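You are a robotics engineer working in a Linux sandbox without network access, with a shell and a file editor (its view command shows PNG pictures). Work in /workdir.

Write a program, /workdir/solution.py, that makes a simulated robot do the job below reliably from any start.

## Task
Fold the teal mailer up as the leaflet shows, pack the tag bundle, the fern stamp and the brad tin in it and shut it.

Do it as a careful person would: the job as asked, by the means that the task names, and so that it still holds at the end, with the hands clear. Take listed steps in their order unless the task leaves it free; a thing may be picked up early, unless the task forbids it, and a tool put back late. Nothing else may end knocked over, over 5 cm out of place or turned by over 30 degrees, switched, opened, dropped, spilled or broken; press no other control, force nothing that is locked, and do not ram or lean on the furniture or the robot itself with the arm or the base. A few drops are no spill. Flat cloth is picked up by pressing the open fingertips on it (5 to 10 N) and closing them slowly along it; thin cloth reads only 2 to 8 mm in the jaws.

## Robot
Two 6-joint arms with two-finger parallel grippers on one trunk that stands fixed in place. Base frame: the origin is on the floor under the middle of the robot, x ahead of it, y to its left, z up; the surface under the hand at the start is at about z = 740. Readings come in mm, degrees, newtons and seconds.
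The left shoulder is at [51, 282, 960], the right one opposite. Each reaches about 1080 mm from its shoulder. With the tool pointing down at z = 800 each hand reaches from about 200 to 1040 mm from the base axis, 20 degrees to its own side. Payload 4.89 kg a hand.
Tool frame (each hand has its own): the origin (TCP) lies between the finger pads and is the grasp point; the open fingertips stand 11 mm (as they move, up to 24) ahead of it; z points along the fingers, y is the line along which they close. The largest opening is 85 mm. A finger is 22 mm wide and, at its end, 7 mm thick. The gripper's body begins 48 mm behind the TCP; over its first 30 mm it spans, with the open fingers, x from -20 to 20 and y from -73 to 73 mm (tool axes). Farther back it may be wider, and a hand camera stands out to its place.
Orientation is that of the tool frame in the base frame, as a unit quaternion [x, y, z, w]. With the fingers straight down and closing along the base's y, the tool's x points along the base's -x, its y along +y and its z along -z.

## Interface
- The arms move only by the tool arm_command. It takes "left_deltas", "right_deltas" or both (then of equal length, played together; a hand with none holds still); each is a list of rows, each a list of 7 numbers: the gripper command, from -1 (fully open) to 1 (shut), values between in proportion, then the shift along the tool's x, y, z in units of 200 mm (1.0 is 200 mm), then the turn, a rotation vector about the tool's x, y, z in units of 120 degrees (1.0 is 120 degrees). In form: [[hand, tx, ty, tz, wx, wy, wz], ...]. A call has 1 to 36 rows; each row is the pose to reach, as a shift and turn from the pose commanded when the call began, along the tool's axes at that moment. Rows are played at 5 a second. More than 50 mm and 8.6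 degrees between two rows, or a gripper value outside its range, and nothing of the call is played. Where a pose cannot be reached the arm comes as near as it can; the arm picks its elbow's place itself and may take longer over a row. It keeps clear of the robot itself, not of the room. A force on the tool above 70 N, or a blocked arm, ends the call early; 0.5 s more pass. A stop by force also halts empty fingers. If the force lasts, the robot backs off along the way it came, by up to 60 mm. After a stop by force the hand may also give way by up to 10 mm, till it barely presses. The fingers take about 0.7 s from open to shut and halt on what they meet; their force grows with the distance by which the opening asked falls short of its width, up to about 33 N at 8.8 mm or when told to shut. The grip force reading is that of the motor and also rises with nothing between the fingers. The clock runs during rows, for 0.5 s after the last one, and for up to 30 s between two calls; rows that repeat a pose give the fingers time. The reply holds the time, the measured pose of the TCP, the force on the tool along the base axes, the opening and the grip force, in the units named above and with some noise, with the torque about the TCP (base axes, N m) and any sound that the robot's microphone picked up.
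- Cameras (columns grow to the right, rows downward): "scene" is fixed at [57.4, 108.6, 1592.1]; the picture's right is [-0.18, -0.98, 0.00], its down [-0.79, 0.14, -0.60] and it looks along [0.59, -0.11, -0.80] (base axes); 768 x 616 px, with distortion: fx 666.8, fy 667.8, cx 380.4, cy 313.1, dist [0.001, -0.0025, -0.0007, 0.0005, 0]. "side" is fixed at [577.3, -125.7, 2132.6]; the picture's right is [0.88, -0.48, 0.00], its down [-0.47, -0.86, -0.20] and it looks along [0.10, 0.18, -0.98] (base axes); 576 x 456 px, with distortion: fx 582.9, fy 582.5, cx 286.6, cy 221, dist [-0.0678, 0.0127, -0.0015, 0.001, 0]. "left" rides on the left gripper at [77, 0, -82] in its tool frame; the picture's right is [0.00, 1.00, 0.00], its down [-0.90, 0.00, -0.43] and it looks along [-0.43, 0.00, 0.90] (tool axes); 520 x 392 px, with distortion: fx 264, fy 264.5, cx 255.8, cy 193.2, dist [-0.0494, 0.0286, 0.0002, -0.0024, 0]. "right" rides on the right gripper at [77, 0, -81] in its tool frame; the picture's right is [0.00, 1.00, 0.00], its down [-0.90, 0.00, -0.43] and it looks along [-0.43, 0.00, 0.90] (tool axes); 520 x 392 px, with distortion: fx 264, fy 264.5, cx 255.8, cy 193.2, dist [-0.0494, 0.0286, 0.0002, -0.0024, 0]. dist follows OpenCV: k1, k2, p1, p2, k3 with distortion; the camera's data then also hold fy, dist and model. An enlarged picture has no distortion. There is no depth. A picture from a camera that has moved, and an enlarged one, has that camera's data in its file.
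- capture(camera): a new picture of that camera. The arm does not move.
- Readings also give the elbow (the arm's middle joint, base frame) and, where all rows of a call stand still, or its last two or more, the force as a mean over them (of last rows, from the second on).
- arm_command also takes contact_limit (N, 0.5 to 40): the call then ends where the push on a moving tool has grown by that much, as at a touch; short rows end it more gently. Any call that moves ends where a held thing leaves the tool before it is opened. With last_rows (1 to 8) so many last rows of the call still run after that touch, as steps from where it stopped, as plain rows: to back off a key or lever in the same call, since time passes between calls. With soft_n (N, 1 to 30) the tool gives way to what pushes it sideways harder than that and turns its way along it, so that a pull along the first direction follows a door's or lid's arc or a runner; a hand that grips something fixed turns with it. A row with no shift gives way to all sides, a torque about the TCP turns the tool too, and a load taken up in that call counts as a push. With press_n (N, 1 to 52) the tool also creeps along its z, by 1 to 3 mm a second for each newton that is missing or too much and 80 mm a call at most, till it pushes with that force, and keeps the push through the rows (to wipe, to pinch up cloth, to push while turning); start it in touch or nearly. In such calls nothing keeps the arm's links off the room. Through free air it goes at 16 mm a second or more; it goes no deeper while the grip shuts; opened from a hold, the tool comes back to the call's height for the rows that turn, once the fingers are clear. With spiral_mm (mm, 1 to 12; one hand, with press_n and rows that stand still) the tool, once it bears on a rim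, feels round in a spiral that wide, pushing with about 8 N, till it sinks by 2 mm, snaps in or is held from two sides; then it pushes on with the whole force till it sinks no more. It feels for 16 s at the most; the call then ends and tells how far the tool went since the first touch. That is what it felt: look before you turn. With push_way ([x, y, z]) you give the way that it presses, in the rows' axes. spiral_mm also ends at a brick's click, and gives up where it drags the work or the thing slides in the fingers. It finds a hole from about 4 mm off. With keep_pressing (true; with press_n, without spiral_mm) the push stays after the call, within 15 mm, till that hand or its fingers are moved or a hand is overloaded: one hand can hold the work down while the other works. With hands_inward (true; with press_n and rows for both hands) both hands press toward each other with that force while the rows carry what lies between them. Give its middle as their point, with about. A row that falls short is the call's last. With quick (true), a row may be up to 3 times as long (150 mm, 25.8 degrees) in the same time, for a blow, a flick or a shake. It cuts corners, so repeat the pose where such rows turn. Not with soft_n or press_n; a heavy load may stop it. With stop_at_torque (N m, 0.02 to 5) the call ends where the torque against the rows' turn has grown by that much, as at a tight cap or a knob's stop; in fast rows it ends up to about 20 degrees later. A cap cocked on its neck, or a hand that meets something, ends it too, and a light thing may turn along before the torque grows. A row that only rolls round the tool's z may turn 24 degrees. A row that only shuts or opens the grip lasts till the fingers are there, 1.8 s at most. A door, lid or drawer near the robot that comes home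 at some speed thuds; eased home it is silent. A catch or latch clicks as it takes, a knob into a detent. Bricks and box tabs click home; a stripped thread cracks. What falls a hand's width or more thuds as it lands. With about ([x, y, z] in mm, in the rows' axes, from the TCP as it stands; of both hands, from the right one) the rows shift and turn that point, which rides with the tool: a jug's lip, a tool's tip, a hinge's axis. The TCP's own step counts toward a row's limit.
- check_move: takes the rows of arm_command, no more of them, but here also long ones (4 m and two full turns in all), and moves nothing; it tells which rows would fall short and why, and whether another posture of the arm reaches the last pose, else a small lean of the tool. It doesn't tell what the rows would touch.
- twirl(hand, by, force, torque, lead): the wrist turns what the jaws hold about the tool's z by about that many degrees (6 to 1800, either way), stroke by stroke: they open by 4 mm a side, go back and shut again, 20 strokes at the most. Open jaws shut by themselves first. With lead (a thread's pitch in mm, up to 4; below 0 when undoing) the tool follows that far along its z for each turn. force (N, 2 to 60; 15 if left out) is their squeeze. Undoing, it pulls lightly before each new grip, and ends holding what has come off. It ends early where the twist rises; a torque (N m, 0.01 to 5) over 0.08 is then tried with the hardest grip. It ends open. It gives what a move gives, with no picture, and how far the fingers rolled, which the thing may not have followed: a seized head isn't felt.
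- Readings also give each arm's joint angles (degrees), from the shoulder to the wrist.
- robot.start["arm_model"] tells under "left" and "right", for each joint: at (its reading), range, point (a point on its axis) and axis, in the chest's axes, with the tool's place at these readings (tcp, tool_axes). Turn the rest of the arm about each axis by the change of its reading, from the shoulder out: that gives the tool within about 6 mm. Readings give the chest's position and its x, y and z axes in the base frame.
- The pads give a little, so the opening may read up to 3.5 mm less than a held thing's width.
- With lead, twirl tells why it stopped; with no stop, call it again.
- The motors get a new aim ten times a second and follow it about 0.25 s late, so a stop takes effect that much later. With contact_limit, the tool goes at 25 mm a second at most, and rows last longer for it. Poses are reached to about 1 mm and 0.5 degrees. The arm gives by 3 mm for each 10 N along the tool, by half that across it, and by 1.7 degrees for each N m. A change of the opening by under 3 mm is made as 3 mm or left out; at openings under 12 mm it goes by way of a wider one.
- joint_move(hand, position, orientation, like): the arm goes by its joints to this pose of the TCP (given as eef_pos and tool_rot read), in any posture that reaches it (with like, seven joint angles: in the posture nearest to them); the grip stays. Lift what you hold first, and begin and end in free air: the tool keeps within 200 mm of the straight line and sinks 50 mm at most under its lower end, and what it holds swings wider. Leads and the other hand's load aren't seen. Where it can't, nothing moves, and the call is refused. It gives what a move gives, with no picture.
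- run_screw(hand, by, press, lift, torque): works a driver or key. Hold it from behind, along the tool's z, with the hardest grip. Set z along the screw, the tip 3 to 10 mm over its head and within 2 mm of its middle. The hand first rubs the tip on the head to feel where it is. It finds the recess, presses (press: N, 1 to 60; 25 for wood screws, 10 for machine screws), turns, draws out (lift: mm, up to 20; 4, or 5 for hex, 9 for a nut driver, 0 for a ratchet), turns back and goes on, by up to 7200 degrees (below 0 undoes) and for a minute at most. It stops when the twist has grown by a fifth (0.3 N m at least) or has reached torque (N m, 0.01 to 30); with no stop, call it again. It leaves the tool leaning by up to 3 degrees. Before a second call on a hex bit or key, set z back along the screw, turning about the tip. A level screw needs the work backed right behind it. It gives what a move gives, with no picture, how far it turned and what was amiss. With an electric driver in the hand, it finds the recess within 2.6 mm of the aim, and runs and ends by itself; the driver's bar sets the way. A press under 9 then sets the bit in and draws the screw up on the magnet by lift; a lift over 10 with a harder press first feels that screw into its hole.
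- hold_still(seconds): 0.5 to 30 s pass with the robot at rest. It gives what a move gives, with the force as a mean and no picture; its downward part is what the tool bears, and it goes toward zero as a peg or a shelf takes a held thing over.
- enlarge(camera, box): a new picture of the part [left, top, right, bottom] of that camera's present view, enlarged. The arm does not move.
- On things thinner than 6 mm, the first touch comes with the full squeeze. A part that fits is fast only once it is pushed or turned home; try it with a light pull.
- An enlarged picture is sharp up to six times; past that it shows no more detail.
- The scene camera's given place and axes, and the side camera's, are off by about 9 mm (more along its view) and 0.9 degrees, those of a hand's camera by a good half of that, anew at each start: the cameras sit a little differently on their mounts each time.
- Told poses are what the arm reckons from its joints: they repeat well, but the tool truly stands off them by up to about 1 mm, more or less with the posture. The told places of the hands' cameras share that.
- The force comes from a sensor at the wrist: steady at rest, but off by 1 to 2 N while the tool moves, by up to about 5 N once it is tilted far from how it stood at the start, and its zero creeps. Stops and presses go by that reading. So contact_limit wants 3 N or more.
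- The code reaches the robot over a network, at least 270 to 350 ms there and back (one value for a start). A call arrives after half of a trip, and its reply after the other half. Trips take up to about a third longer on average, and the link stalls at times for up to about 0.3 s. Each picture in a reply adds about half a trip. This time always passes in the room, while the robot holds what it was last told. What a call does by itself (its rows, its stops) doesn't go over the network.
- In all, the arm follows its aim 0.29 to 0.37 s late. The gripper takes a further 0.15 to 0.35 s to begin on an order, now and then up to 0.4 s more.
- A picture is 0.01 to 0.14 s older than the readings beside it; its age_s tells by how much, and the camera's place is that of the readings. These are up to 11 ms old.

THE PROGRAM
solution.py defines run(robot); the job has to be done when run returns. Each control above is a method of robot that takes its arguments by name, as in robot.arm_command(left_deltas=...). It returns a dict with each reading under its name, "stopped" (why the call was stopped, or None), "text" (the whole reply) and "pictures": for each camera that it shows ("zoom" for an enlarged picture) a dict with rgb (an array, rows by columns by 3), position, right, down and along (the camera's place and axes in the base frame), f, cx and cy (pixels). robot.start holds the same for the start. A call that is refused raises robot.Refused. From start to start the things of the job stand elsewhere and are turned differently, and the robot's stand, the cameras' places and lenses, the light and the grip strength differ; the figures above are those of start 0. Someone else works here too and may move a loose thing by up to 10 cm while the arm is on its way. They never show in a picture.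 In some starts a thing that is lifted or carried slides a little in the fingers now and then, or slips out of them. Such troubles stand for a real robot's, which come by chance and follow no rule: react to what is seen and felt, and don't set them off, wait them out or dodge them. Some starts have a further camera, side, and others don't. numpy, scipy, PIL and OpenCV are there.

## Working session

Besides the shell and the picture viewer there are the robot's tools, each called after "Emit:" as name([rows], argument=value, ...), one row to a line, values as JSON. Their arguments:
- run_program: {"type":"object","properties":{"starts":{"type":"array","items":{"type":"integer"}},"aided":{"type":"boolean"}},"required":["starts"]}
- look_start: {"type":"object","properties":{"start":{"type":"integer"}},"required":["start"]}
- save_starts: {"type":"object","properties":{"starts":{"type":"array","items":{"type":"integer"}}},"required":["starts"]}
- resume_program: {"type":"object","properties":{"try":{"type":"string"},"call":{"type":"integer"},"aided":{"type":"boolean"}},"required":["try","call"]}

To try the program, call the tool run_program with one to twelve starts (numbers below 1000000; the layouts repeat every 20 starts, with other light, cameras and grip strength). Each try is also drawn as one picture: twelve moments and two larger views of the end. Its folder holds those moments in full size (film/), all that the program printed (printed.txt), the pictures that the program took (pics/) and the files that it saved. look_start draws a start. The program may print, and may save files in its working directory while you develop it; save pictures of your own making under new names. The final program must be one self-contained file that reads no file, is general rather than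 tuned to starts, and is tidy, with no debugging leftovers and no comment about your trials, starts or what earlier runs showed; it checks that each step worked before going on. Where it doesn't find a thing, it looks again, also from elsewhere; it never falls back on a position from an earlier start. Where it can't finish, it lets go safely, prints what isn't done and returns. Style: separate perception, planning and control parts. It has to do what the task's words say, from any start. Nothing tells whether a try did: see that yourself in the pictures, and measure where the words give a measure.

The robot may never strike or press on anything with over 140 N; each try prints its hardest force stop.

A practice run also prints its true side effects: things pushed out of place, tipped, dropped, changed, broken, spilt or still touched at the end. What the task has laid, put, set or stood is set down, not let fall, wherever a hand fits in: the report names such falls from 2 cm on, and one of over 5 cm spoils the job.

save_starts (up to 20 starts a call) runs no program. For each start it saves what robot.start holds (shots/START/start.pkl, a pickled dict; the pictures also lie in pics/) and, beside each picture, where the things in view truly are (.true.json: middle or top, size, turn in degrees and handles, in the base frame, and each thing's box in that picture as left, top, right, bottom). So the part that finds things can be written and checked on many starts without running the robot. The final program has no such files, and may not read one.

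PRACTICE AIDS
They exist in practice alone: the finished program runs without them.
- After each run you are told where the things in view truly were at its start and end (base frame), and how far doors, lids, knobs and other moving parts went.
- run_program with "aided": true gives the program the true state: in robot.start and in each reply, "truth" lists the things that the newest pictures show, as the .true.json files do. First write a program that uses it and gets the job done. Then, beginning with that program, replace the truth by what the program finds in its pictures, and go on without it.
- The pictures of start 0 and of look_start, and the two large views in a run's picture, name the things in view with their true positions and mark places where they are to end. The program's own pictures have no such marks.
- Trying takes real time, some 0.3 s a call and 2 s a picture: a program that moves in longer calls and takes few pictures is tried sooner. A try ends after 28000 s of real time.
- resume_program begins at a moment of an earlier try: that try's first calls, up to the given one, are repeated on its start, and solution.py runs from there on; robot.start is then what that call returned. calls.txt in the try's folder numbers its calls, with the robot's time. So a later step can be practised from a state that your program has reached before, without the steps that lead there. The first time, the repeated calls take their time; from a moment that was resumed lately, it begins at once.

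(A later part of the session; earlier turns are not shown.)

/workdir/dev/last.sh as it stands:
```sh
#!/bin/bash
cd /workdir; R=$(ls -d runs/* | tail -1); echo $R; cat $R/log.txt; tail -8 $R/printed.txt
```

```bash
cd /workdir; dev/last.sh
```

```text
runs/023_start17
box [718.8 170. ] -98.74 3
hold left (np.float64(44.5937319206615), 0, (-50, 36, 130, 35, -1))
zt=-0.2 in65.0[3.8 2.5] in63.3[7.2 3.3] 4:63.3[ 5.3 -0.7] 9:62.4[ 7.  -1.3] 16:62.0[ 7.  -1.7] 24:61.4[ 9.1 -0.7] 33:61.4[8.5 0.3] 42:61.2[9. 2.]
lifted #20 t=47.4 L[ 2.8  0.5 26.6] R[ 2.1 -9.3  2. ] box [-0.3  2.1  1. ] 1 0 F=38
 rest #21 t=50.0 L[ 2.4  0.3 27.3] R[-1.6 -0.3  0.7] box [-0.5  3.1  1. ] 1 0 F=14
 over #22 t=56.6 L[ 2.4  0.9 26.4] R[-1.3 -6.7  9.8] box [-0.5  3.1  1. ] 1 0 F=142 eLF=-13 eRF=-13
 dwelt #23 t=82.5 L[ 2.1  0.3 26.8] R[-1.8 -4.8  7.6] box [-0.5  3.1  1. ] 1 0 F=144 eLF=-20 eRF=-20
 free #24 t=86.1 L[ 2.   0.3 26.6] R[-1.6 -0.9  0.4] box [-0.5  3.1  1. ] 1 0 F=86 eLF=-8 eRF=-8
pick right [ 60 -99]
fork 6.8 #28 t=93.4 L[ 2.1  0.4 27.3] R[-0.2 -0.2 -0.1] box [-0.5  3.1  1. ] 1 0 F=86 eLF=-8 eRF=-5
 ear 30 6.8 #29 t=95.5 L[ 2.   0.3 27.2] R[ 1.4 -1.5 -0.7] box [-0.5  3.1  1. ] 1 0 F=89 eLF=-8 eRF=22
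 ear 60 6.8 #30 t=97.5 L[ 1.6  0.5 27.2] R[1.3 0.2 0.4] box [-0.5  3.1  1. ] 1 0 F=89 eLF=-8 eRF=54
 ear 90 6.8 #31 t=99.5 L[ 1.7 -0.  27.1] R[1.2 0.1 0.6] box [-0.5  3.1  1. ] 1 0 F=88 eLF=-8 eRF=86
 ear 120 6.8 #32 t=101.5 L[ 2.   0.6 26.9] R[1.1 0.6 0.7] box [-0.5  3.1  1. ] 1 0 F=87 eLF=-8 eRF=119
 ear 135 6.8 #33 t=103.5 L[ 1.4  0.2 26.9] R[0.6 0.4 0.6] box [-0.5  3.1  1. ] 1 0 F=86 eLF=-8 eRF=133
 ear 150 6.8 #34 t=105.6 L[ 1.6  0.1 27.3] R[0.7 1.  0.5] box [-0.5  3.1  1. ] 1 0 F=83 eLF=-8 eRF=147
 dwelt #35 t=121.4 L[ 1.6  0.1 27. ] R[0.4 0.4 0.2] box [-0.5  3.1  1. ] 1 0 F=83 eLF=-8 eRF=146
 ear free #37 t=126.5 L[ 1.1  0.4 27.1] R[ 0.1 -0.2 -0.3] box [-0.5  3.1  1. ] 1 0 F=82 eLF=-8 eRF=87
STOP stopped in row 2 (left hand): the held thing left the tool; the commanded pose is now the measured one
box [721.2 170.2] -98.04 5
hold left (np.float64(58.460971698666185), 0, (-50, 60, 180, 35, -1))
zt=-0.6 in45.0[4.6 2.5] in43.6[6.8 2.4] 4:43.6[8.2 0.1] 9:43.7[8.  0.3] 16:43.7[7.2 0. ] 24:43.3[7.8 1.5] 33:43.3[8.2 2.6] 42:43.4[7.3 3.7]
lifted #55 t=161.2 L[ 2.2 -2.4 26.7] R[7.6 2.3 3.7] box [-0.9  0.7  1. ] 0 0 eRF=87 eRB=40
 rest #56 t=163.2 L[ 2.1 -3.1 26.8] R[ 1.5  1.  -0.4] box [-0.9  0.7  1. ] 0 0 eRB=15
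 over #57 t=171.6 L[ 2.1 -2.1 26.7] R[1.4 1.2 0.9] box [-0.9  0.7  1. ] 0 0 eLF=-8 eRF=87 eRB=171
 free #58 t=175.4 L[ 2.2 -3.1 27. ] R[ 1.7  1.  -0.9] box [-0.9  0.7  1. ] 0 0 eRF=87 eRB=93
STOP stopped in row 2 (left hand): the held thing left the tool; the commanded pose is now the measured one
box [722.1 170.8] -98.04 4
hold right (np.float64(36.45582832657266), 1, (30, 30, 0, 25, -1))
zt=0.3 in45.0[ 2.8 -0.1] in42.9[8.6 0.9] 4:42.9[ 8.3 -0.4] 9:43.0[ 7.9 -0.5] 16:42.9[6.5 0. ] 24:42.3[5.9 1.9] 33:41.7[8.  3.1] 42:41.9[6.1 3.3]
lifted #78 t=221.0 L[-5.8  2.   2.7] R[ 5.5 -1.9 27.5] box [-0.2 -0.1  1. ] 0 0 F=82 eRF=87 eLB=41 eRB=93
 rest #79 t=222.8 L[ 1.2  0.3 -2. ] R[ 5.4 -1.5 27.8] box [-0.2 -0.1  1. ] 0 0 F=82 eRF=87 eLB=16 eRB=93
 over #80 t=230.3 L[ 1.  -0.1 -0.1] R[ 5.4 -2.1 27.6] box [-0.2 -0.1  1. ] 0 0 F=82 eRF=87 eLB=167 eRB=93
 free #81 t=234.1 L[ 1.   0.7 -2.6] R[ 4.5 -1.5 27.7] box [-0.2 -0.1  1. ] 0 0 F=82 eRF=87 eLB=88 eRB=93
pick left [ 29.6 -99. ]
fork 5.9 #85 t=244.9 L[ 0.5 -0.1 -0.2] R[ 3.3 -1.6 27.4] box [-0.2 -0.1  1. ] 0 0 F=87 eRF=87 eLB=88 eRB=93
 ear 30 5.9 #86 t=246.9 L[-0.3 -1.6 -1.6] R[ 3.3 -1.8 27.6] box [-0.2 -0.1  1. ] 0 0 F=90 eLF=26 eRF=87 eLB=88 eRB=93
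 ear 60 5.9 #87 t=249.0 L[-1.  -0.5 -0.2] R[ 3.2 -1.8 27.4] box [-0.2 -0.1  1. ] 0 0 F=90 eLF=57 eRF=87 eLB=88 eRB=93
 ear 90 5.9 #88 t=251.0 L[-1.   1.  -0.2] R[ 3.  -1.5 27.2] box [-0.2 -0.1  1. ] 0 0 F=89 eLF=87 eRF=87 eLB=88 eRB=93
 ear 120 5.9 #89 t=253.0 L[-1.2  1.  -0.2] R[ 3.  -1.5 27.2] box [-0.2 -0.1  1. ] 0 0 F=88 eLF=117 eRF=87 eLB=88 eRB=93
 ear 135 5.9 #90 t=255.0 L[-0.9  0.5 -0.5] R[ 3.2 -1.6 27.4] box [-0.2 -0.1  1. ] 0 0 F=87 eLF=131 eRF=87 eLB=88 eRB=93
 ear 150 5.9 #91 t=257.1 L[0.1 1.1 0.2] R[ 3.3 -1.6 27.5] box [-0.2 -0.1  1. ] 0 0 F=84 eLF=145 eRF=87 eLB=88 eRB=93
 dwelt #92 t=272.9 L[0.1 1.2 0.2] R[ 3.1 -1.5 27.6] box [-0.2 -0.1  1. ] 0 0 F=84 eLF=145 eRF=87 eLB=88 eRB=93
 ear free #94 t=278.3 L[ 0.7  0.9 -1.2] R[ 2.8 -1.  27. ] box [-0.2 -0.1  1. ] 0 0 F=83 eLF=87 eRF=87 eLB=88 eRB=93
STOP stopped in row 2 (right hand): the held thing left the tool; the commanded pose is now the measured one
box [722.2 170.8] -98.04 5
hold right None
  File "solution.py", line 339, in run
    hold(b,X,'right',spots((40,25,10),(0,-10,10),(-90,-60,-30,0),(0,10,20)),[[backpose(X,-1,t,40,25,14,0) for t in (0,35,70)]+[backpose(X,-1,87,72,3,27,0)]],[A,dict(A,B=88)])
    ~~~~^^^^^^^^^^^^^^^^^^^^^^^^^^^^^^^^^^^^^^^^^^^^^^^^^^^^^^^^^^^^^^^^^^^^^^^^^^^^^^^^^^^^^^^^^^^^^^^^^^^^^^^^^^^^^^^^^^^^^^^^^^^^^^^^^^^^^^^^^^^^^^^^^^^^^^^^^^^^^^^^^^^^^^
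  File "solution.py", line 200, in hold
    travel(b,h,holdpose(X,*best[2],3+11*np.sin(np.radians(best[2][3]))+3),X); press(b,h)
                           ~~~~^^^
TypeError: 'NoneType' object is not subscriptable
```

```bash
cd /workdir; ls; ls dev runs; wc -l dev/*; cat dev/lib0.py dev/kin0.py
```

```text
dev
pics
runs
shots
solution.py
start0
tmp
dev:
e1.py
e10.py
e11.py
e12.py
e13.py
e14.py
e15.py
e2.py
e3.py
e4.py
e5.py
e6.py
e7.py
e8.py
e9.py
kin0.py
last.sh
lib0.py
mk.sh
model0.py
ortho.py
steps0.py

runs:
002_start7
003_start7
004_start13
005_start13
006_start0
007_start0
008_start0
009_start0
010_start0
011_start0
012_start0
013_start0
014_start0
015_start0
016_start0
017_start0
018_start0
019_start0
020_start0
021_start0
022_start0
023_start17
   13 dev/e1.py
   47 dev/e10.py
   77 dev/e11.py
   11 dev/e12.py
    9 dev/e13.py
   17 dev/e14.py
   21 dev/e15.py
   15 dev/e2.py
   20 dev/e3.py
   31 dev/e4.py
   19 dev/e5.py
   20 dev/e6.py
   30 dev/e7.py
   36 dev/e8.py
   20 dev/e9.py
   39 dev/kin0.py
    2 dev/last.sh
   92 dev/lib0.py
    2 dev/mk.sh
   31 dev/model0.py
   12 dev/ortho.py
  160 dev/steps0.py
  724 total
import numpy as np, json, pickle, cv2
from PIL import Image
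from scipy.spatial.transform import Rotation as Rot

LOG=open('log.txt','w')
def log(*a):
    print(*a,file=LOG); LOG.flush()
np.set_printoptions(precision=1,suppress=True,linewidth=200)
def unit(v):
    v=np.asarray(v,float); return v/np.linalg.norm(v)
def rot(axis,deg): return Rot.from_rotvec(unit(axis)*np.radians(deg)).as_matrix()
def frame(z,y):
    z=unit(z); y=np.asarray(y,float); y=unit(y-z*(y@z)); return np.column_stack([np.cross(y,z),y,z])
def gcmd(mm): return float(np.clip(1-2*mm/85.0,-1,1))
class Pose:
    def __init__(s,p,R,g): s.p=np.array(p,float); s.R=np.array(R,float); s.g=g
    def but(s,p=None,R=None,g=None): return Pose(s.p if p is None else p, s.R if R is None else R, s.g if g is None else g)
    def moved(s,d): return s.but(p=s.p+np.asarray(d,float))
def between(a,b,t):
    rv=Rot.from_matrix(a.R.T@b.R).as_rotvec()
    return Pose(a.p+(b.p-a.p)*t,a.R@Rot.from_rotvec(rv*t).as_matrix(),b.g)
def nsteps(a,b,mm,deg):
    ang=np.degrees(Rot.from_matrix(a.R.T@b.R).magnitude())
    return max(1,int(np.ceil(max(np.linalg.norm(b.p-a.p)/mm,ang/deg)-1e-9)))
class Bot:
    def __init__(s,robot,grips=None):
        s.r=robot; s.last=robot.start; s.cmd={}; s.n=0
        for h in ('left','right'):
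            s.cmd[h]=s.meas(h)
            if grips and h in grips: s.cmd[h].g=grips[h]
    def meas(s,h):
        o=s.last[h+'_opening']
        return Pose(s.last[h+'_eef_pos'],Rot.from_quat(s.last[h+'_tool_rot']).as_matrix(),85 if o>83 else (0 if o<4 else o))
    def force(s,h): return np.array(s.last[h+'_contact_force'])
    def rows(s,h,ps):
        c=s.cmd[h]
        return [[gcmd(q.g)]+list(c.R.T@(q.p-c.p)/200)+list(np.degrees(Rot.from_matrix(c.R.T@q.R).as_rotvec())/120) for q in ps]
    def play(s,paths,**kw):
        n=max(len(p) for p in paths.values())
        paths={h:p+[p[-1]]*(n-len(p)) for h,p in paths.items()}
        for i in range(0,n,36):
            args={h+'_deltas':[[float(x) for x in r] for r in s.rows(h,p[i:i+36])] for h,p in paths.items()}
            r=s.r.arm_command(**args,**kw); s.last=r; s.n+=1
            for h,p in paths.items():
                q=p[i:i+36][-1]
                s.cmd[h]=q if not (r['stopped'] or 'press_n' in kw or 'soft_n' in kw) else s.meas(h).but(g=q.g)
            if r['stopped']:
                log('STOP',r['stopped']); break
        return r
    def go(s,left=None,right=None,mm=40,deg=8,**kw):
        w={h:(p if isinstance(p,list) else [p]) for h,p in (('left',left),('right',right)) if p is not None}
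        n=max(len(p) for p in w.values())
        w={h:[s.cmd[h]]+p+[p[-1]]*(n-len(p)) for h,p in w.items()}
        out={h:[] for h in w}
        for i in range(n):
            k=max(nsteps(p[i],p[i+1],mm,deg) for p in w.values())
            for h,p in w.items(): out[h]+=[between(p[i],p[i+1],(j+1)/k) for j in range(k)]
        return s.play(out,**kw)
    def shot(s,cam,name,box=None):
        r=s.r.capture(camera=cam) if box is None else s.r.enlarge(camera=cam,box=[int(x) for x in box])
        p=r['pictures'][cam if box is None else 'zoom']
        if name:
            Image.fromarray(p['rgb']).save(name+'.png'); pickle.dump(p,open(name+'.pkl','wb'))
        s.lastshot=r
        return p
def things(r):
    t=r.get('truth',[])
    if isinstance(t,dict): t=t['things']
    return {x['name']:x for x in t}
SHORT={'front wall':'F','back wall':'B','lid':'lid','tuck flap':'tuck','left front ear':'eLF','right front ear':'eRF','left back ear':'eLB','right back ear':'eRB','left outer wall':'oL','right outer wall':'oR','left wall top':'tL','right wall top':'tR','left inner wall':'iL','right inner wall':'iR','left lid wing':'wL','right lid wing':'wR'}
def angles(r):
    T=things(r); return {v:T['teal mailer '+k]['now'] for k,v in SHORT.items() if 'teal mailer '+k in T}
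class Box:
    def __init__(s,c,yaw,z=740.):
        s.c=np.array([c[0],c[1],z],float); s.B=rot([0,0,1],yaw); s.yaw=yaw
    def tip(s,p,z=(0,0,-1),y=(0,1,0),g=0,off=(0,0,24)):
        R=s.B@frame(z,y); return Pose(s.c+s.B@np.asarray(p,float)-R@np.asarray(off,float),R,g)
    def loc(s,q,off=(0,0,24)): return s.B.T@(q.p+q.R@np.asarray(off,float)-s.c)
    def vec(s,v): return s.B@np.asarray(v,float)
def truebox(r):
    T=things(r); m=T['teal mailer']; return Box(m['centre'],m['yaw'])
def state(b,X,tag):
    r=b.last; T=things(r); m=T.get('teal mailer')
    ms='' if m is None else f"box {X.B.T@(np.array(m['centre'])-X.c)} yaw {m['yaw']-X.yaw:.0f} tilt {m['tilt']}"
    snd=[l for l in r['text'].split('\n') if 'sound' in l or 'hear' in l or 'click' in l or 'short' in l]
    log(f"{tag} t={r['time_s']} L{X.loc(b.meas('left'))} F{X.B.T@b.force('left')} R{X.loc(b.meas('right'))} F{X.B.T@b.force('right')} {ms}",' '.join(f'{k}={v:.0f}' for k,v in angles(r).items() if abs(v)>0.5),*snd)
def lean(deg,az):
    """tool z for a hand whose body leans deg from upright toward azimuth az (box frame)"""
    a=np.radians(az); d=np.radians(deg); return -np.array([np.sin(d)*np.cos(a),np.sin(d)*np.sin(a),np.cos(d)])
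def tipz(w):
    """how far the fingertips stand ahead of the TCP at opening w"""
    return 24.0-(57.2-np.sqrt(57.2**2-((w-10.0)/2)**2))*13.0/14.0
MIRROR=np.diag([1.,-1,1]); UP=np.array([0,0,1.])
QLO=np.array([-170,-95,2,-66,-170,-175.]); QHI=np.array([170,112,164,273,170,175.])
def ik(h,p,R):
    if h=='left': p=MIRROR@p; R=MIRROR@R@MIRROR
    z=R[:,2]; W=p-242*z-np.array([60,-420,960.]); rho=np.hypot(W[0],W[1])
    if rho<140: return None
    q1=np.arctan2(W[1],W[0])-np.arcsin(134/rho); e=np.array([np.cos(q1),np.sin(q1),0]); n=np.array([-e[1],e[0],0])
    q5=np.arccos(np.clip(z@n,-1,1)); phi=np.arctan2(-z@e,-z[2]); d=e*np.cos(phi)-UP*np.sin(phi)
    a,c=(W-100*d)@e,(W-100*d)[2]; c3=(a*a+c*c-425**2-392**2)/(2*425*392)
    if abs(c3)>1: return None
    q3=np.arccos(c3); q2=np.arctan2(a,c)-np.arctan2(392*np.sin(q3),425+392*c3)
    q6=np.arctan2(np.cross(-d,R[:,0])@z,-d@R[:,0])
    return np.degrees([q1,q2,q3,q2+q3-phi,q5,q6])
def fk(h,q):
    q1,q2,q3,q4,q5,q6=np.radians(q); e=np.array([np.cos(q1),np.sin(q1),0]); n=np.array([-e[1],e[0],0]); B=np.array([60,-420,960.])
    E=B+425*(np.sin(q2)*e+np.cos(q2)*UP); W1=E+392*(np.sin(q2+q3)*e+np.cos(q2+q3)*UP); phi=q2+q3-q4
    d=e*np.cos(phi)-UP*np.sin(phi); m=-(UP*np.cos(phi)+e*np.sin(phi)); z=n*np.cos(q5)+m*np.sin(q5)
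    W2=W1+134*n; W=W2+100*d; x=-d*np.cos(q6)+np.cross(z,-d)*np.sin(q6); R=np.column_stack([x,np.cross(z,x),z]); p=W+242*z
    caps=[(B+138*n,E+138*n,58,6),(E+150*n,E,58,3),(E+7*n,W1+7*n,42,8),(W1-15*n,W2,42,4),(W2-20*d,W,42,4),(W-20*z,W+100*z,42,4)]
    S=np.vstack([np.column_stack([np.linspace(a,b,k),np.full(k,r)]) for a,b,r,k in caps])
    if h=='left': p=MIRROR@p; R=MIRROR@R@MIRROR; S[:,1]*=-1
    return p,R,S
def handspheres(w):
    t=tipz(w); k=w/85; L=[]
    for s in (1,-1):
        L+=[(0,s*(w/2+5),t-8,11),(0,s*(w/2+6),t-26,12),(0,s*(w/2+20),t-48,16),(0,s*(42+21*k),-45-12*k,17),(0,s*(55+8*k),-65-20*k,17),(0,s*22,-75,24)]
    L+=[(0,0,-120,42),(78,0,-97,25),(52,0,-114,13),(-44,0,-104,25)]
    return np.array(L,float)
def spheres(h,q):
    j=ik(h,q.p,q.R)
    if j is None: return None,None
    H=handspheres(q.g); H[:,:3]=H[:,:3]@q.R.T+q.p
    return j,np.vstack([fk(h,j)[2],H])
def gap(A,B):
    return (np.linalg.norm(A[:,None,:3]-B[None,:,:3],axis=2)-A[:,None,3]-B[None,:,3]).min()
def transit(h,a,b,lift=0):
    """joint-space path from pose a to pose b"""
    qa,qb=ik(h,a.p,a.R),ik(h,b.p,b.R); n=int(np.ceil(np.abs(qb-qa).max()/5))+1
    return [Pose(*fk(h,qa+(qb-qa)*t)[:2],b.g) for t in np.linspace(0,1,n+1)[1:]]
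```

```bash
cd /workdir; cat dev/model0.py dev/steps0.py dev/e15.py dev/mk.sh dev/last.sh dev/ortho.py
```

```text
def _panels():
    P={'base':(None,None,None,[(-88.2,-51.5),(88.2,-51.5),(88.2,51.5),(-88.2,51.5)]),
       'F':('base',(0,-51.5),(0,-1),[(-85,-51.5),(-85,-118.4),(85,-118.4),(85,-51.5)]),
       'B':('base',(0,51.5),(0,1),[(85,51.5),(85,118.5),(-85,118.5),(-85,51.5)]),
       'lid':('B',(0,118.5),(0,1),[(77,118.5),(77,218.3),(-77,218.3),(-77,118.5)]),
       'tuck':('lid',(0,218.3),(0,1),[(71.5,218.3),(71.5,256),(65,271.5),(49.5,278),(-49.5,278),(-65,271.5),(-71.5,256),(-71.5,218.3)])}
    for n,s in (('L',-1),('R',1)):
        m=lambda pts,t=1:[(s*u,t*v) for u,v in pts]
        ear=[(85,55.2),(131.5,55.2),(131.5,101),(108,115.5),(85,116)]
        P['e'+n+'F']=('F',(s*85,-85),(s,0),m(ear,-1)); P['e'+n+'B']=('B',(s*85,85),(s,0),m(ear))
        P['w'+n]=('lid',(s*77,165),(s,0),m([(77,122),(85,122),(112,138),(134,164),(134,191),(77,211)]))
        P['o'+n]=('base',(s*88.2,0),(s,0),m([(88.2,-52.9),(155.2,-52.9),(155.2,52.9),(88.2,52.9)]))
        P['t'+n]=('o'+n,(s*155.2,0),(s,0),m([(155.2,-50),(162.1,-50),(162.1,50),(155.2,50)]))
        P['i'+n]=('t'+n,(s*162.1,0),(s,0),m([(162.1,-48.9),(227.4,-46),(227.4,46),(162.1,48.9)]))
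    return P
PANELS=_panels()
def frames(X,ang):
    T={}
    for n,(par,h,o,_) in PANELS.items():
        if par is None: T[n]=(X.B,X.c+[0,0,1.5]); continue
        R0,p0=T[par]; R=rot(np.cross([o[0],o[1],0],[0,0,1]),ang.get(n,0)); h=np.array([h[0],h[1],0.])
        T[n]=(R0@R,p0+R0@(h-R@h))
    return T
def cardgap(X,ang,S,skip=()):
    best=1e9
    for n,(R,p) in frames(X,ang).items():
        if n in skip or (abs(R[2,2]-1)<1e-4 and abs(p[2]-X.c[2])<3): continue
        poly=np.array(PANELS[n][3]); L=(S[:,:3]-p)@R
        d=np.maximum(0,np.maximum(poly.min(0)-L[:,:2],L[:,:2]-poly.max(0)))
        best=min(best,(np.sqrt((d*d).sum(1)+L[:,2]**2)-S[:,3]-1.5).min())
    return best
def lim(j): return min((j-QLO).min(),(QHI-j).min(),j[4]-12,168-j[4]) if j is not None else -99
def score(h,path,other=None):
    s=60; prev=None
    for q in path:
        j,S=spheres(h,q)
        if j is None or (prev is not None and abs(j[5]-prev[5])>150): return -99
        s=min(s,lim(j)*3); prev=j
        if other is not None: s=min(s,min(gap(S,o) for o in other))
    return s
def oth(h): return 'left' if h=='right' else 'right'
def travel(b,h,q,X,z=170):
    c=b.cmd[h]; up=lambda p:p.moved([0,0,max(0,X.c[2]+z-p.p[2])])
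    b.go(**{h:[up(c)]}); b.go(**{h:transit(h,b.cmd[h],up(q))+[q]},mm=45)
def park(b,h):
    s=1 if h=='left' else -1
    c=b.cmd[h]; b.go(**{h:[c.moved([0,0,max(0,1000-c.p[2])])]})
    b.go(**{h:transit(h,b.cmd[h],Pose([480,s*420,1080],frame([0,0,-1],[0,1,0]),85))},mm=45)
def holdpose(X,u,v,az,l,sign,z,w=60):
    a=np.radians(az); return X.tip([u,v,z],lean(l,az),sign*np.array([-np.sin(a),np.cos(a),0]),w,(0,0,tipz(w)))
def press(b,h,n=28):
    c=b.cmd[h]; b.go(**{h:[c]*6},press_n=n,keep_pressing=True,push_way=[float(x) for x in c.R.T@[0,0,-1]])
def release(b,h,d=30):
    c=b.cmd[h]
    for i in range(2):
        if not b.go(**{h:[c.moved([0,0,6]),c.moved([0,0,d])]})['stopped']: break
    b.cmd[h]=b.meas(h).but(g=c.g)
def hold(b,X,h,spots,work,states=()):
    wh=oth(h); best=None
    W=[[spheres(wh,q)[1] for q in p] if score(wh,p)>5 else None for p in work]
    for i,w in enumerate(W):
        if w is None: continue
        for (u,v,az,l) in spots:
            for sg in (1,-1):
                q=holdpose(X,u,v,az,l,sg,3+11*np.sin(np.radians(l))); s=min(score(h,[q],w),score(wh,work[i]))
                if s>0: s=min([s]+[20+3*cardgap(X,a,spheres(h,q)[1]) for a in states])
                if best is None or s>best[0]+1: best=(s,i,(u,v,az,l,sg))
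    log('hold',h,best)
    travel(b,h,holdpose(X,*best[2],3+11*np.sin(np.radians(best[2][3]))+3),X); press(b,h)
    return best[1]
def pick(b,h,paths):
    o=[spheres(oth(h),b.cmd[oth(h)])[1]]; s=[score(h,p,o) for p in paths]; log('pick',h,np.array(s)); return int(np.argmax(s))
class Flap:
    def __init__(s,X,h,o,L,sign=1):
        s.X=X; s.h=np.array([h[0],h[1],0.]); s.o=np.array([o[0],o[1],0.]); s.L=L; s.sign=sign
        s.az=np.degrees(np.arctan2(s.o[1],s.o[0]))
    def pose(s,r,z,l=3.5,g=85,finger=1):
        return s.X.tip(s.h+s.o*r+[0,0,z],lean(l,s.az),-s.o*s.sign,g,(0,-finger*s.sign*g/2,tipz(g)))
    def where(s,q):
        p=s.X.loc(q,(0,-s.sign*42.5,11))-s.h; return np.array([p@s.o,p[2]])
    def force(s,f):
        f=s.X.B.T@f; return np.array([f@s.o,f[2]])
    def push(s,a,l=25,d=12):
        t=np.radians(a); L=np.radians(l); e=np.array([np.cos(t),np.sin(t)]); n=np.array([np.sin(t),-np.cos(t)])*1.5+[0,1.5]
        p=s.L*e+n-d*np.array([np.sin(L),np.cos(L)]) if a<90-l else (s.L-d)*e+n
        return s.pose(p[0],max(p[1],4.5),l,30)
    def sweep(s,a1): return [s.push(a) for a in np.arange(15,a1,5)]+[s.push(a1)]
    def plan(s,a1): return [s.pose(s.L+7,0),s.pose(s.L*.7,s.L*.7)]+s.sweep(a1)[::4]+[s.push(a1)]
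def st(b,X,tag):
    r=b.last; m=things(r).get('teal mailer')
    ms='' if m is None else f"box {X.B.T@(np.array(m['centre'])-X.c)} {m['yaw']-X.yaw:.0f} {m['tilt']}"
    snd=[l for l in r['text'].split('\n') if 'sound' in l or 'hear' in l or 'click' in l or 'short' in l]
    log(f"{tag} #{b.n} t={r['time_s']} L{X.B.T@b.force('left')} R{X.B.T@b.force('right')} {ms}",' '.join(f'{k}={v:.0f}' for k,v in angles(r).items() if abs(v)>0.5),*snd)
def edge_lift(b,h,F,push=8,top=42,soft=90):
    L=F.L; X=F.X
    b.go(**{h:[F.pose(L+7,6)]*2}); f0=F.force(b.force(h))
    z=-3.
    b.go(**{h:[F.pose(L+7,1),F.pose(L+7,z),F.pose(L+7,z)]}); 
    zt=F.where(b.meas(h))[1]; f=F.force(b.force(h))-f0
    z+=(f[1]-4.5)/2.5
    r=L-push/4
    b.go(**{h:[F.pose(L+7,z),F.pose(L+4,z),F.pose(L+1,z),F.pose(L-1,z),F.pose(r,z),F.pose(r,z),F.pose(r,zt-.5),F.pose(r,zt-.5)]})
    tr=f'zt={zt:.1f}'
    for i in range(4):
        f=F.force(b.force(h))-f0; tr+=f' in{r:.1f}{f}'
        if f[0]>push-1.5: break
        r-=min(3,(push-f[0])/2.5); b.go(**{h:[F.pose(r,z),F.pose(r,z),F.pose(r,zt-.5),F.pose(r,zt-.5)]})
    t0=0; ok=True
    for a in (4,9,16,24,33,42):
        if a>top: break
        t=np.radians(a)
        b.go(**{h:[F.pose(r*np.cos(x),zt+r*np.sin(x)) for x in np.linspace(t0,t,3)]}); t0=t
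        f=F.force(b.force(h))-f0; fr=f[0]*np.cos(t)+f[1]*np.sin(t)
        tr+=f' {a}:{r:.1f}{f}'
        if f[0]<1.0: ok=False; break
        if a<soft: r-=np.clip((push-fr)/3,-1,2)
    log(tr); st(b,X,'lifted')
    hh=r*np.sin(t0); b.go(**{h:[F.pose(L+10,hh),F.pose(L+12,6,25,30)]})
    return ok
def crease(b,h,F,a1,dwell=0,push=8):
    travel(b,h,F.pose(F.L+7,10),F.X)
    for i in range(3):
        if edge_lift(b,h,F,push): break
    st(b,F.X,' rest')
    b.go(**{h:F.sweep(a1)}); st(b,F.X,' over')
    if dwell: b.last=b.r.hold_still(seconds=dwell); b.n+=1; st(b,F.X,' dwelt')
    b.go(**{h:[F.push(a) for a in np.arange(a1,65,-8)]+[F.pose(F.L*.6+8,F.L+15,25,30)]}); st(b,F.X,' free')

def earpose(X,su,sign,a,w,th=88,r=36,s=30):
    """fork on the front ear of side su: wall at th, ear at a, tips s above the wall's hinge"""
    t=np.radians(th); up=np.array([0,-np.cos(t),np.sin(t)]); n=np.array([0,np.sin(t),np.cos(t)])
    a=np.radians(a); e=np.array([su,0,0])*np.cos(a)+n*np.sin(a)
    return X.tip(np.array([su*85,-51.5,1.5])+up*s+e*r,-up,sign*np.cross(up,e),w,(0,0,tipz(w)))
def front_ear(b,X,h,su,a1=150,dwell=15):
    i=pick(b,h,[[earpose(X,su,s,a,7) for a in range(0,151,25)] for s in (1,-1)]); P=lambda a,w,**k:earpose(X,su,(1,-1)[i],a,w,**k)
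    travel(b,h,P(0,40,s=80),X); b.go(**{h:[P(0,40)]}); b.go(**{h:[P(0,6)]*4}); st(b,X,f'fork {b.last[h+"_opening"]}')
    a0=0
    for a in (30,60,90,120,135,a1):
        b.go(**{h:[P(x,6) for x in np.linspace(a0,a,5)]}); a0=a; st(b,X,f' ear {a} {b.last[h+"_opening"]}')
    if dwell: b.last=b.r.hold_still(seconds=dwell); b.n+=1; st(b,X,' dwelt')
    b.go(**{h:[P(x,6) for x in np.linspace(a1,88,9)]}); b.go(**{h:[P(88,30)]*2+[P(88,30,s=90)]}); st(b,X,' ear free')
def backpose(X,su,th,gam,al,out,w,back=0):
    """pinch on the standing back ear: wall at th, hand axis gam from the wall's normal, tips at (al,out) on the ear"""
    t=np.radians(th); g=np.radians(gam); a=np.array([0,np.cos(t),np.sin(t)]); n=np.array([0,-np.sin(t),np.cos(t)])
    d=np.cos(g)*n+np.sin(g)*a
    return X.tip(np.array([su*85,51.5,1.5])+a*al+n*out+d*back,-d,(1,0,0)*np.array([-1,1,1])*-1*BACKY,w,(0,0,24))
BACKY=-1
def back_up(b,X,h,su):
    P=lambda th,w,back=0:backpose(X,su,th,40,25,14,w,back)
    log('cam dir',X.B.T@P(0,0).R[:,0]); pick(b,h,[[P(t,0) for t in (0,35,70)]])
    travel(b,h,P(0,35,60),X); b.go(**{h:[P(0,35)]}); b.go(**{h:[P(0,0)]*4}); st(b,X,f'pinch {b.last[h+"_opening"]}')
    b.go(**{h:[P(t,0) for t in range(0,71,5)]}); st(b,X,' up')
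    b.go(**{h:[P(t,0) for t in range(70,33,-6)]}); b.go(**{h:[P(34,35)]*4}); st(b,X,' free')
    Q=lambda th,w,back=0:backpose(X,su,th,72,3,27,w,back)
    pick(b,h,[[Q(t,0) for t in (34,60,87)]])
    b.go(**{h:[P(34,35,15),Q(34,35,15),Q(34,35)]}); b.go(**{h:[Q(34,0)]*4}); st(b,X,f'pinch {b.last[h+"_opening"]}')
    b.go(**{h:[Q(t,0) for t in np.linspace(34,87,12)]}); st(b,X,' up')
    press(b,h,20); st(b,X,' pressed')
class Side(Flap):
    def __init__(s,X,su,v,sign): Flap.__init__(s,X,(su*158.6,v),(su,0),68.8,sign); s.su=su
    def point(s,t1,be,ds,nn=1.5):
        """point ds along the inner wall on its outer face, in (r,z) from the flap's hinge mark"""
        e=lambda a:np.array([np.cos(np.radians(a)),np.sin(np.radians(a))])
        return np.array([-70.4,1.5])+67*e(t1)+6.9*e(t1+be/2)+ds*e(t1+be)+nn*e(t1+be-90)
    def raise_(s,t1,l=25,d=14):
        be=.5*t1
        p=s.point(t1,be,65.3)-d*np.array([np.sin(np.radians(l)),np.cos(np.radians(l))]) if t1+be<90-l else s.point(t1,be,65.3-d)
        return s.pose(p[0],max(p[1],4.5),l,30)
def side_up(b,h,F,top=80):
    X=F.X; travel(b,h,F.pose(F.L+7,10),X); b.shot(h,None); b.n+=1
    for i in range(3):
        if edge_lift(b,h,F,4.5,42,12): break
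    st(b,X,' rest')
    t0=6
    for t in (20,40,60,top):
        b.go(**{h:[F.raise_(x) for x in np.linspace(t0,t,6)]}); t0=t; st(b,X,f' raise {t}')
    b.go(**{h:[F.raise_(x) for x in np.linspace(top,25,9)]}); st(b,X,' free')

def spots(us,vs,azs,ls=(15,25,35)): return [(u,v,az,l) for u in us for v in vs for az in azs for l in ls]
def camfront(Fs): return [f for f in Fs if (f.X.B.T@f.pose(0,0).R[:,0])[1]<0][0]
def see(b,cam,name=None): b.shot(cam,name); b.n+=1
def finebox(b):
    """box pose from several truth entries"""
    see(b,'side'); T=things(b.last); A=[];B=[]
    ref={'teal mailer':(0,0),'teal mailer front wall':(0,-51.5),'teal mailer back wall':(0,51.5),'teal mailer left outer wall':(-88.2,0),'teal mailer right outer wall':(88.2,0)}
    for k,p in ref.items():
        if k in T: A.append(p); B.append(T[k].get('pivot',T[k]['centre'])[:2])
    ax=[np.degrees(np.arctan2(T[k]['axis'][1],T[k]['axis'][0]))+d for k,d in (('teal mailer back wall',0),('teal mailer front wall',180),('teal mailer left outer wall',-90),('teal mailer right outer wall',90)) if k in T]
    y0=T['teal mailer']['yaw'] if 'teal mailer' in T else ax[0]
    yaw=y0+np.mean([(a-y0+180)%360-180 for a in ax+[y0]])
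    R=rot([0,0,1],yaw)[:2,:2]; c=(np.array(B)-np.array(A)@R.T).mean(0); log('box',c,round(yaw,2),len(A)); return Box(c,yaw)
def run(robot):
    b=Bot(robot); park(b,'left'); park(b,'right'); X=finebox(b)
    Fs=[Flap(X,(45,-51.5),(0,-1),67,s) for s in (1,-1)]
    i=hold(b,X,'left',spots((-50,-40,-30),(36,),(90,110,130)),[f.plan(150) for f in Fs],[{'F':145}])
    crease(b,'right',Fs[i],150,25)
    front_ear(b,X,'right',1)
    release(b,'left'); X=finebox(b); A={'F':87,'eRF':85}
    Fs=[Flap(X,(85,80),(1,0),47,s) for s in (1,-1)]
    i=hold(b,X,'left',spots((-50,-30,-10),(30,45,60),(120,150,180)),[f.plan(168) for f in Fs],[A])
    crease(b,'right',Fs[i],168)
    release(b,'left'); park(b,'left'); X=finebox(b); A['eRB']=88
    Fs=[Flap(X,(-85,80),(-1,0),47,s) for s in (1,-1)]
    i=hold(b,X,'right',spots((30,10,-10),(10,30,45),(-30,0,30,60,90)),[f.plan(168) for f in Fs],[A])
    crease(b,'left',Fs[i],168)
    front_ear(b,X,'left',-1)
    release(b,'right'); X=finebox(b); A.update(eLB=88,eLF=85)
    hold(b,X,'right',spots((40,25,10),(0,-10,10),(-90,-60,-30,0),(0,10,20)),[[backpose(X,-1,t,40,25,14,0) for t in (0,35,70)]+[backpose(X,-1,87,72,3,27,0)]],[A,dict(A,B=88)])
    back_up(b,X,'left',-1)
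    release(b,'right'); st(b,X,'anchor only'); X=finebox(b)
    side_up(b,'right',camfront([Side(X,1,-25,s) for s in (1,-1)]))
    b.shot('scene','c'); b.shot('side','d')
#!/bin/bash
cd /workdir/dev; cat "$@" > ../solution.py
#!/bin/bash
cd /workdir; R=$(ls -d runs/* | tail -1); echo $R; cat $R/log.txt; tail -8 $R/printed.txt
import numpy as np,cv2,pickle
def project(p,X):
    d=X-p['position']; z=d@p['along']; x=d@p['right']/z; y=d@p['down']/z
    if 'dist' in p:
        k1,k2,p1,p2,k3=p['dist']; r2=x*x+y*y; f=1+k1*r2+k2*r2*r2+k3*r2**3
        x,y=x*f+2*p1*x*y+p2*(r2+2*x*x),y*f+p1*(r2+2*y*y)+2*p2*x*y
    return np.stack([p['f']*x+p['cx'],p.get('fy',p['f'])*y+p['cy']],-1)
def ortho(p,c,yaw,box,s,z):
    a=np.radians(yaw); u=np.arange(box[0],box[2],1/s); v=np.arange(box[3],box[1],-1/s)
    U,V=np.meshgrid(u,v); X=np.stack([c[0]+U*np.cos(a)-V*np.sin(a),c[1]+U*np.sin(a)+V*np.cos(a),U*0+z],-1)
    m=project(p,X).astype(np.float32)
    return cv2.remap(p['rgb'],m[...,0],m[...,1],cv2.INTER_LINEAR)
```

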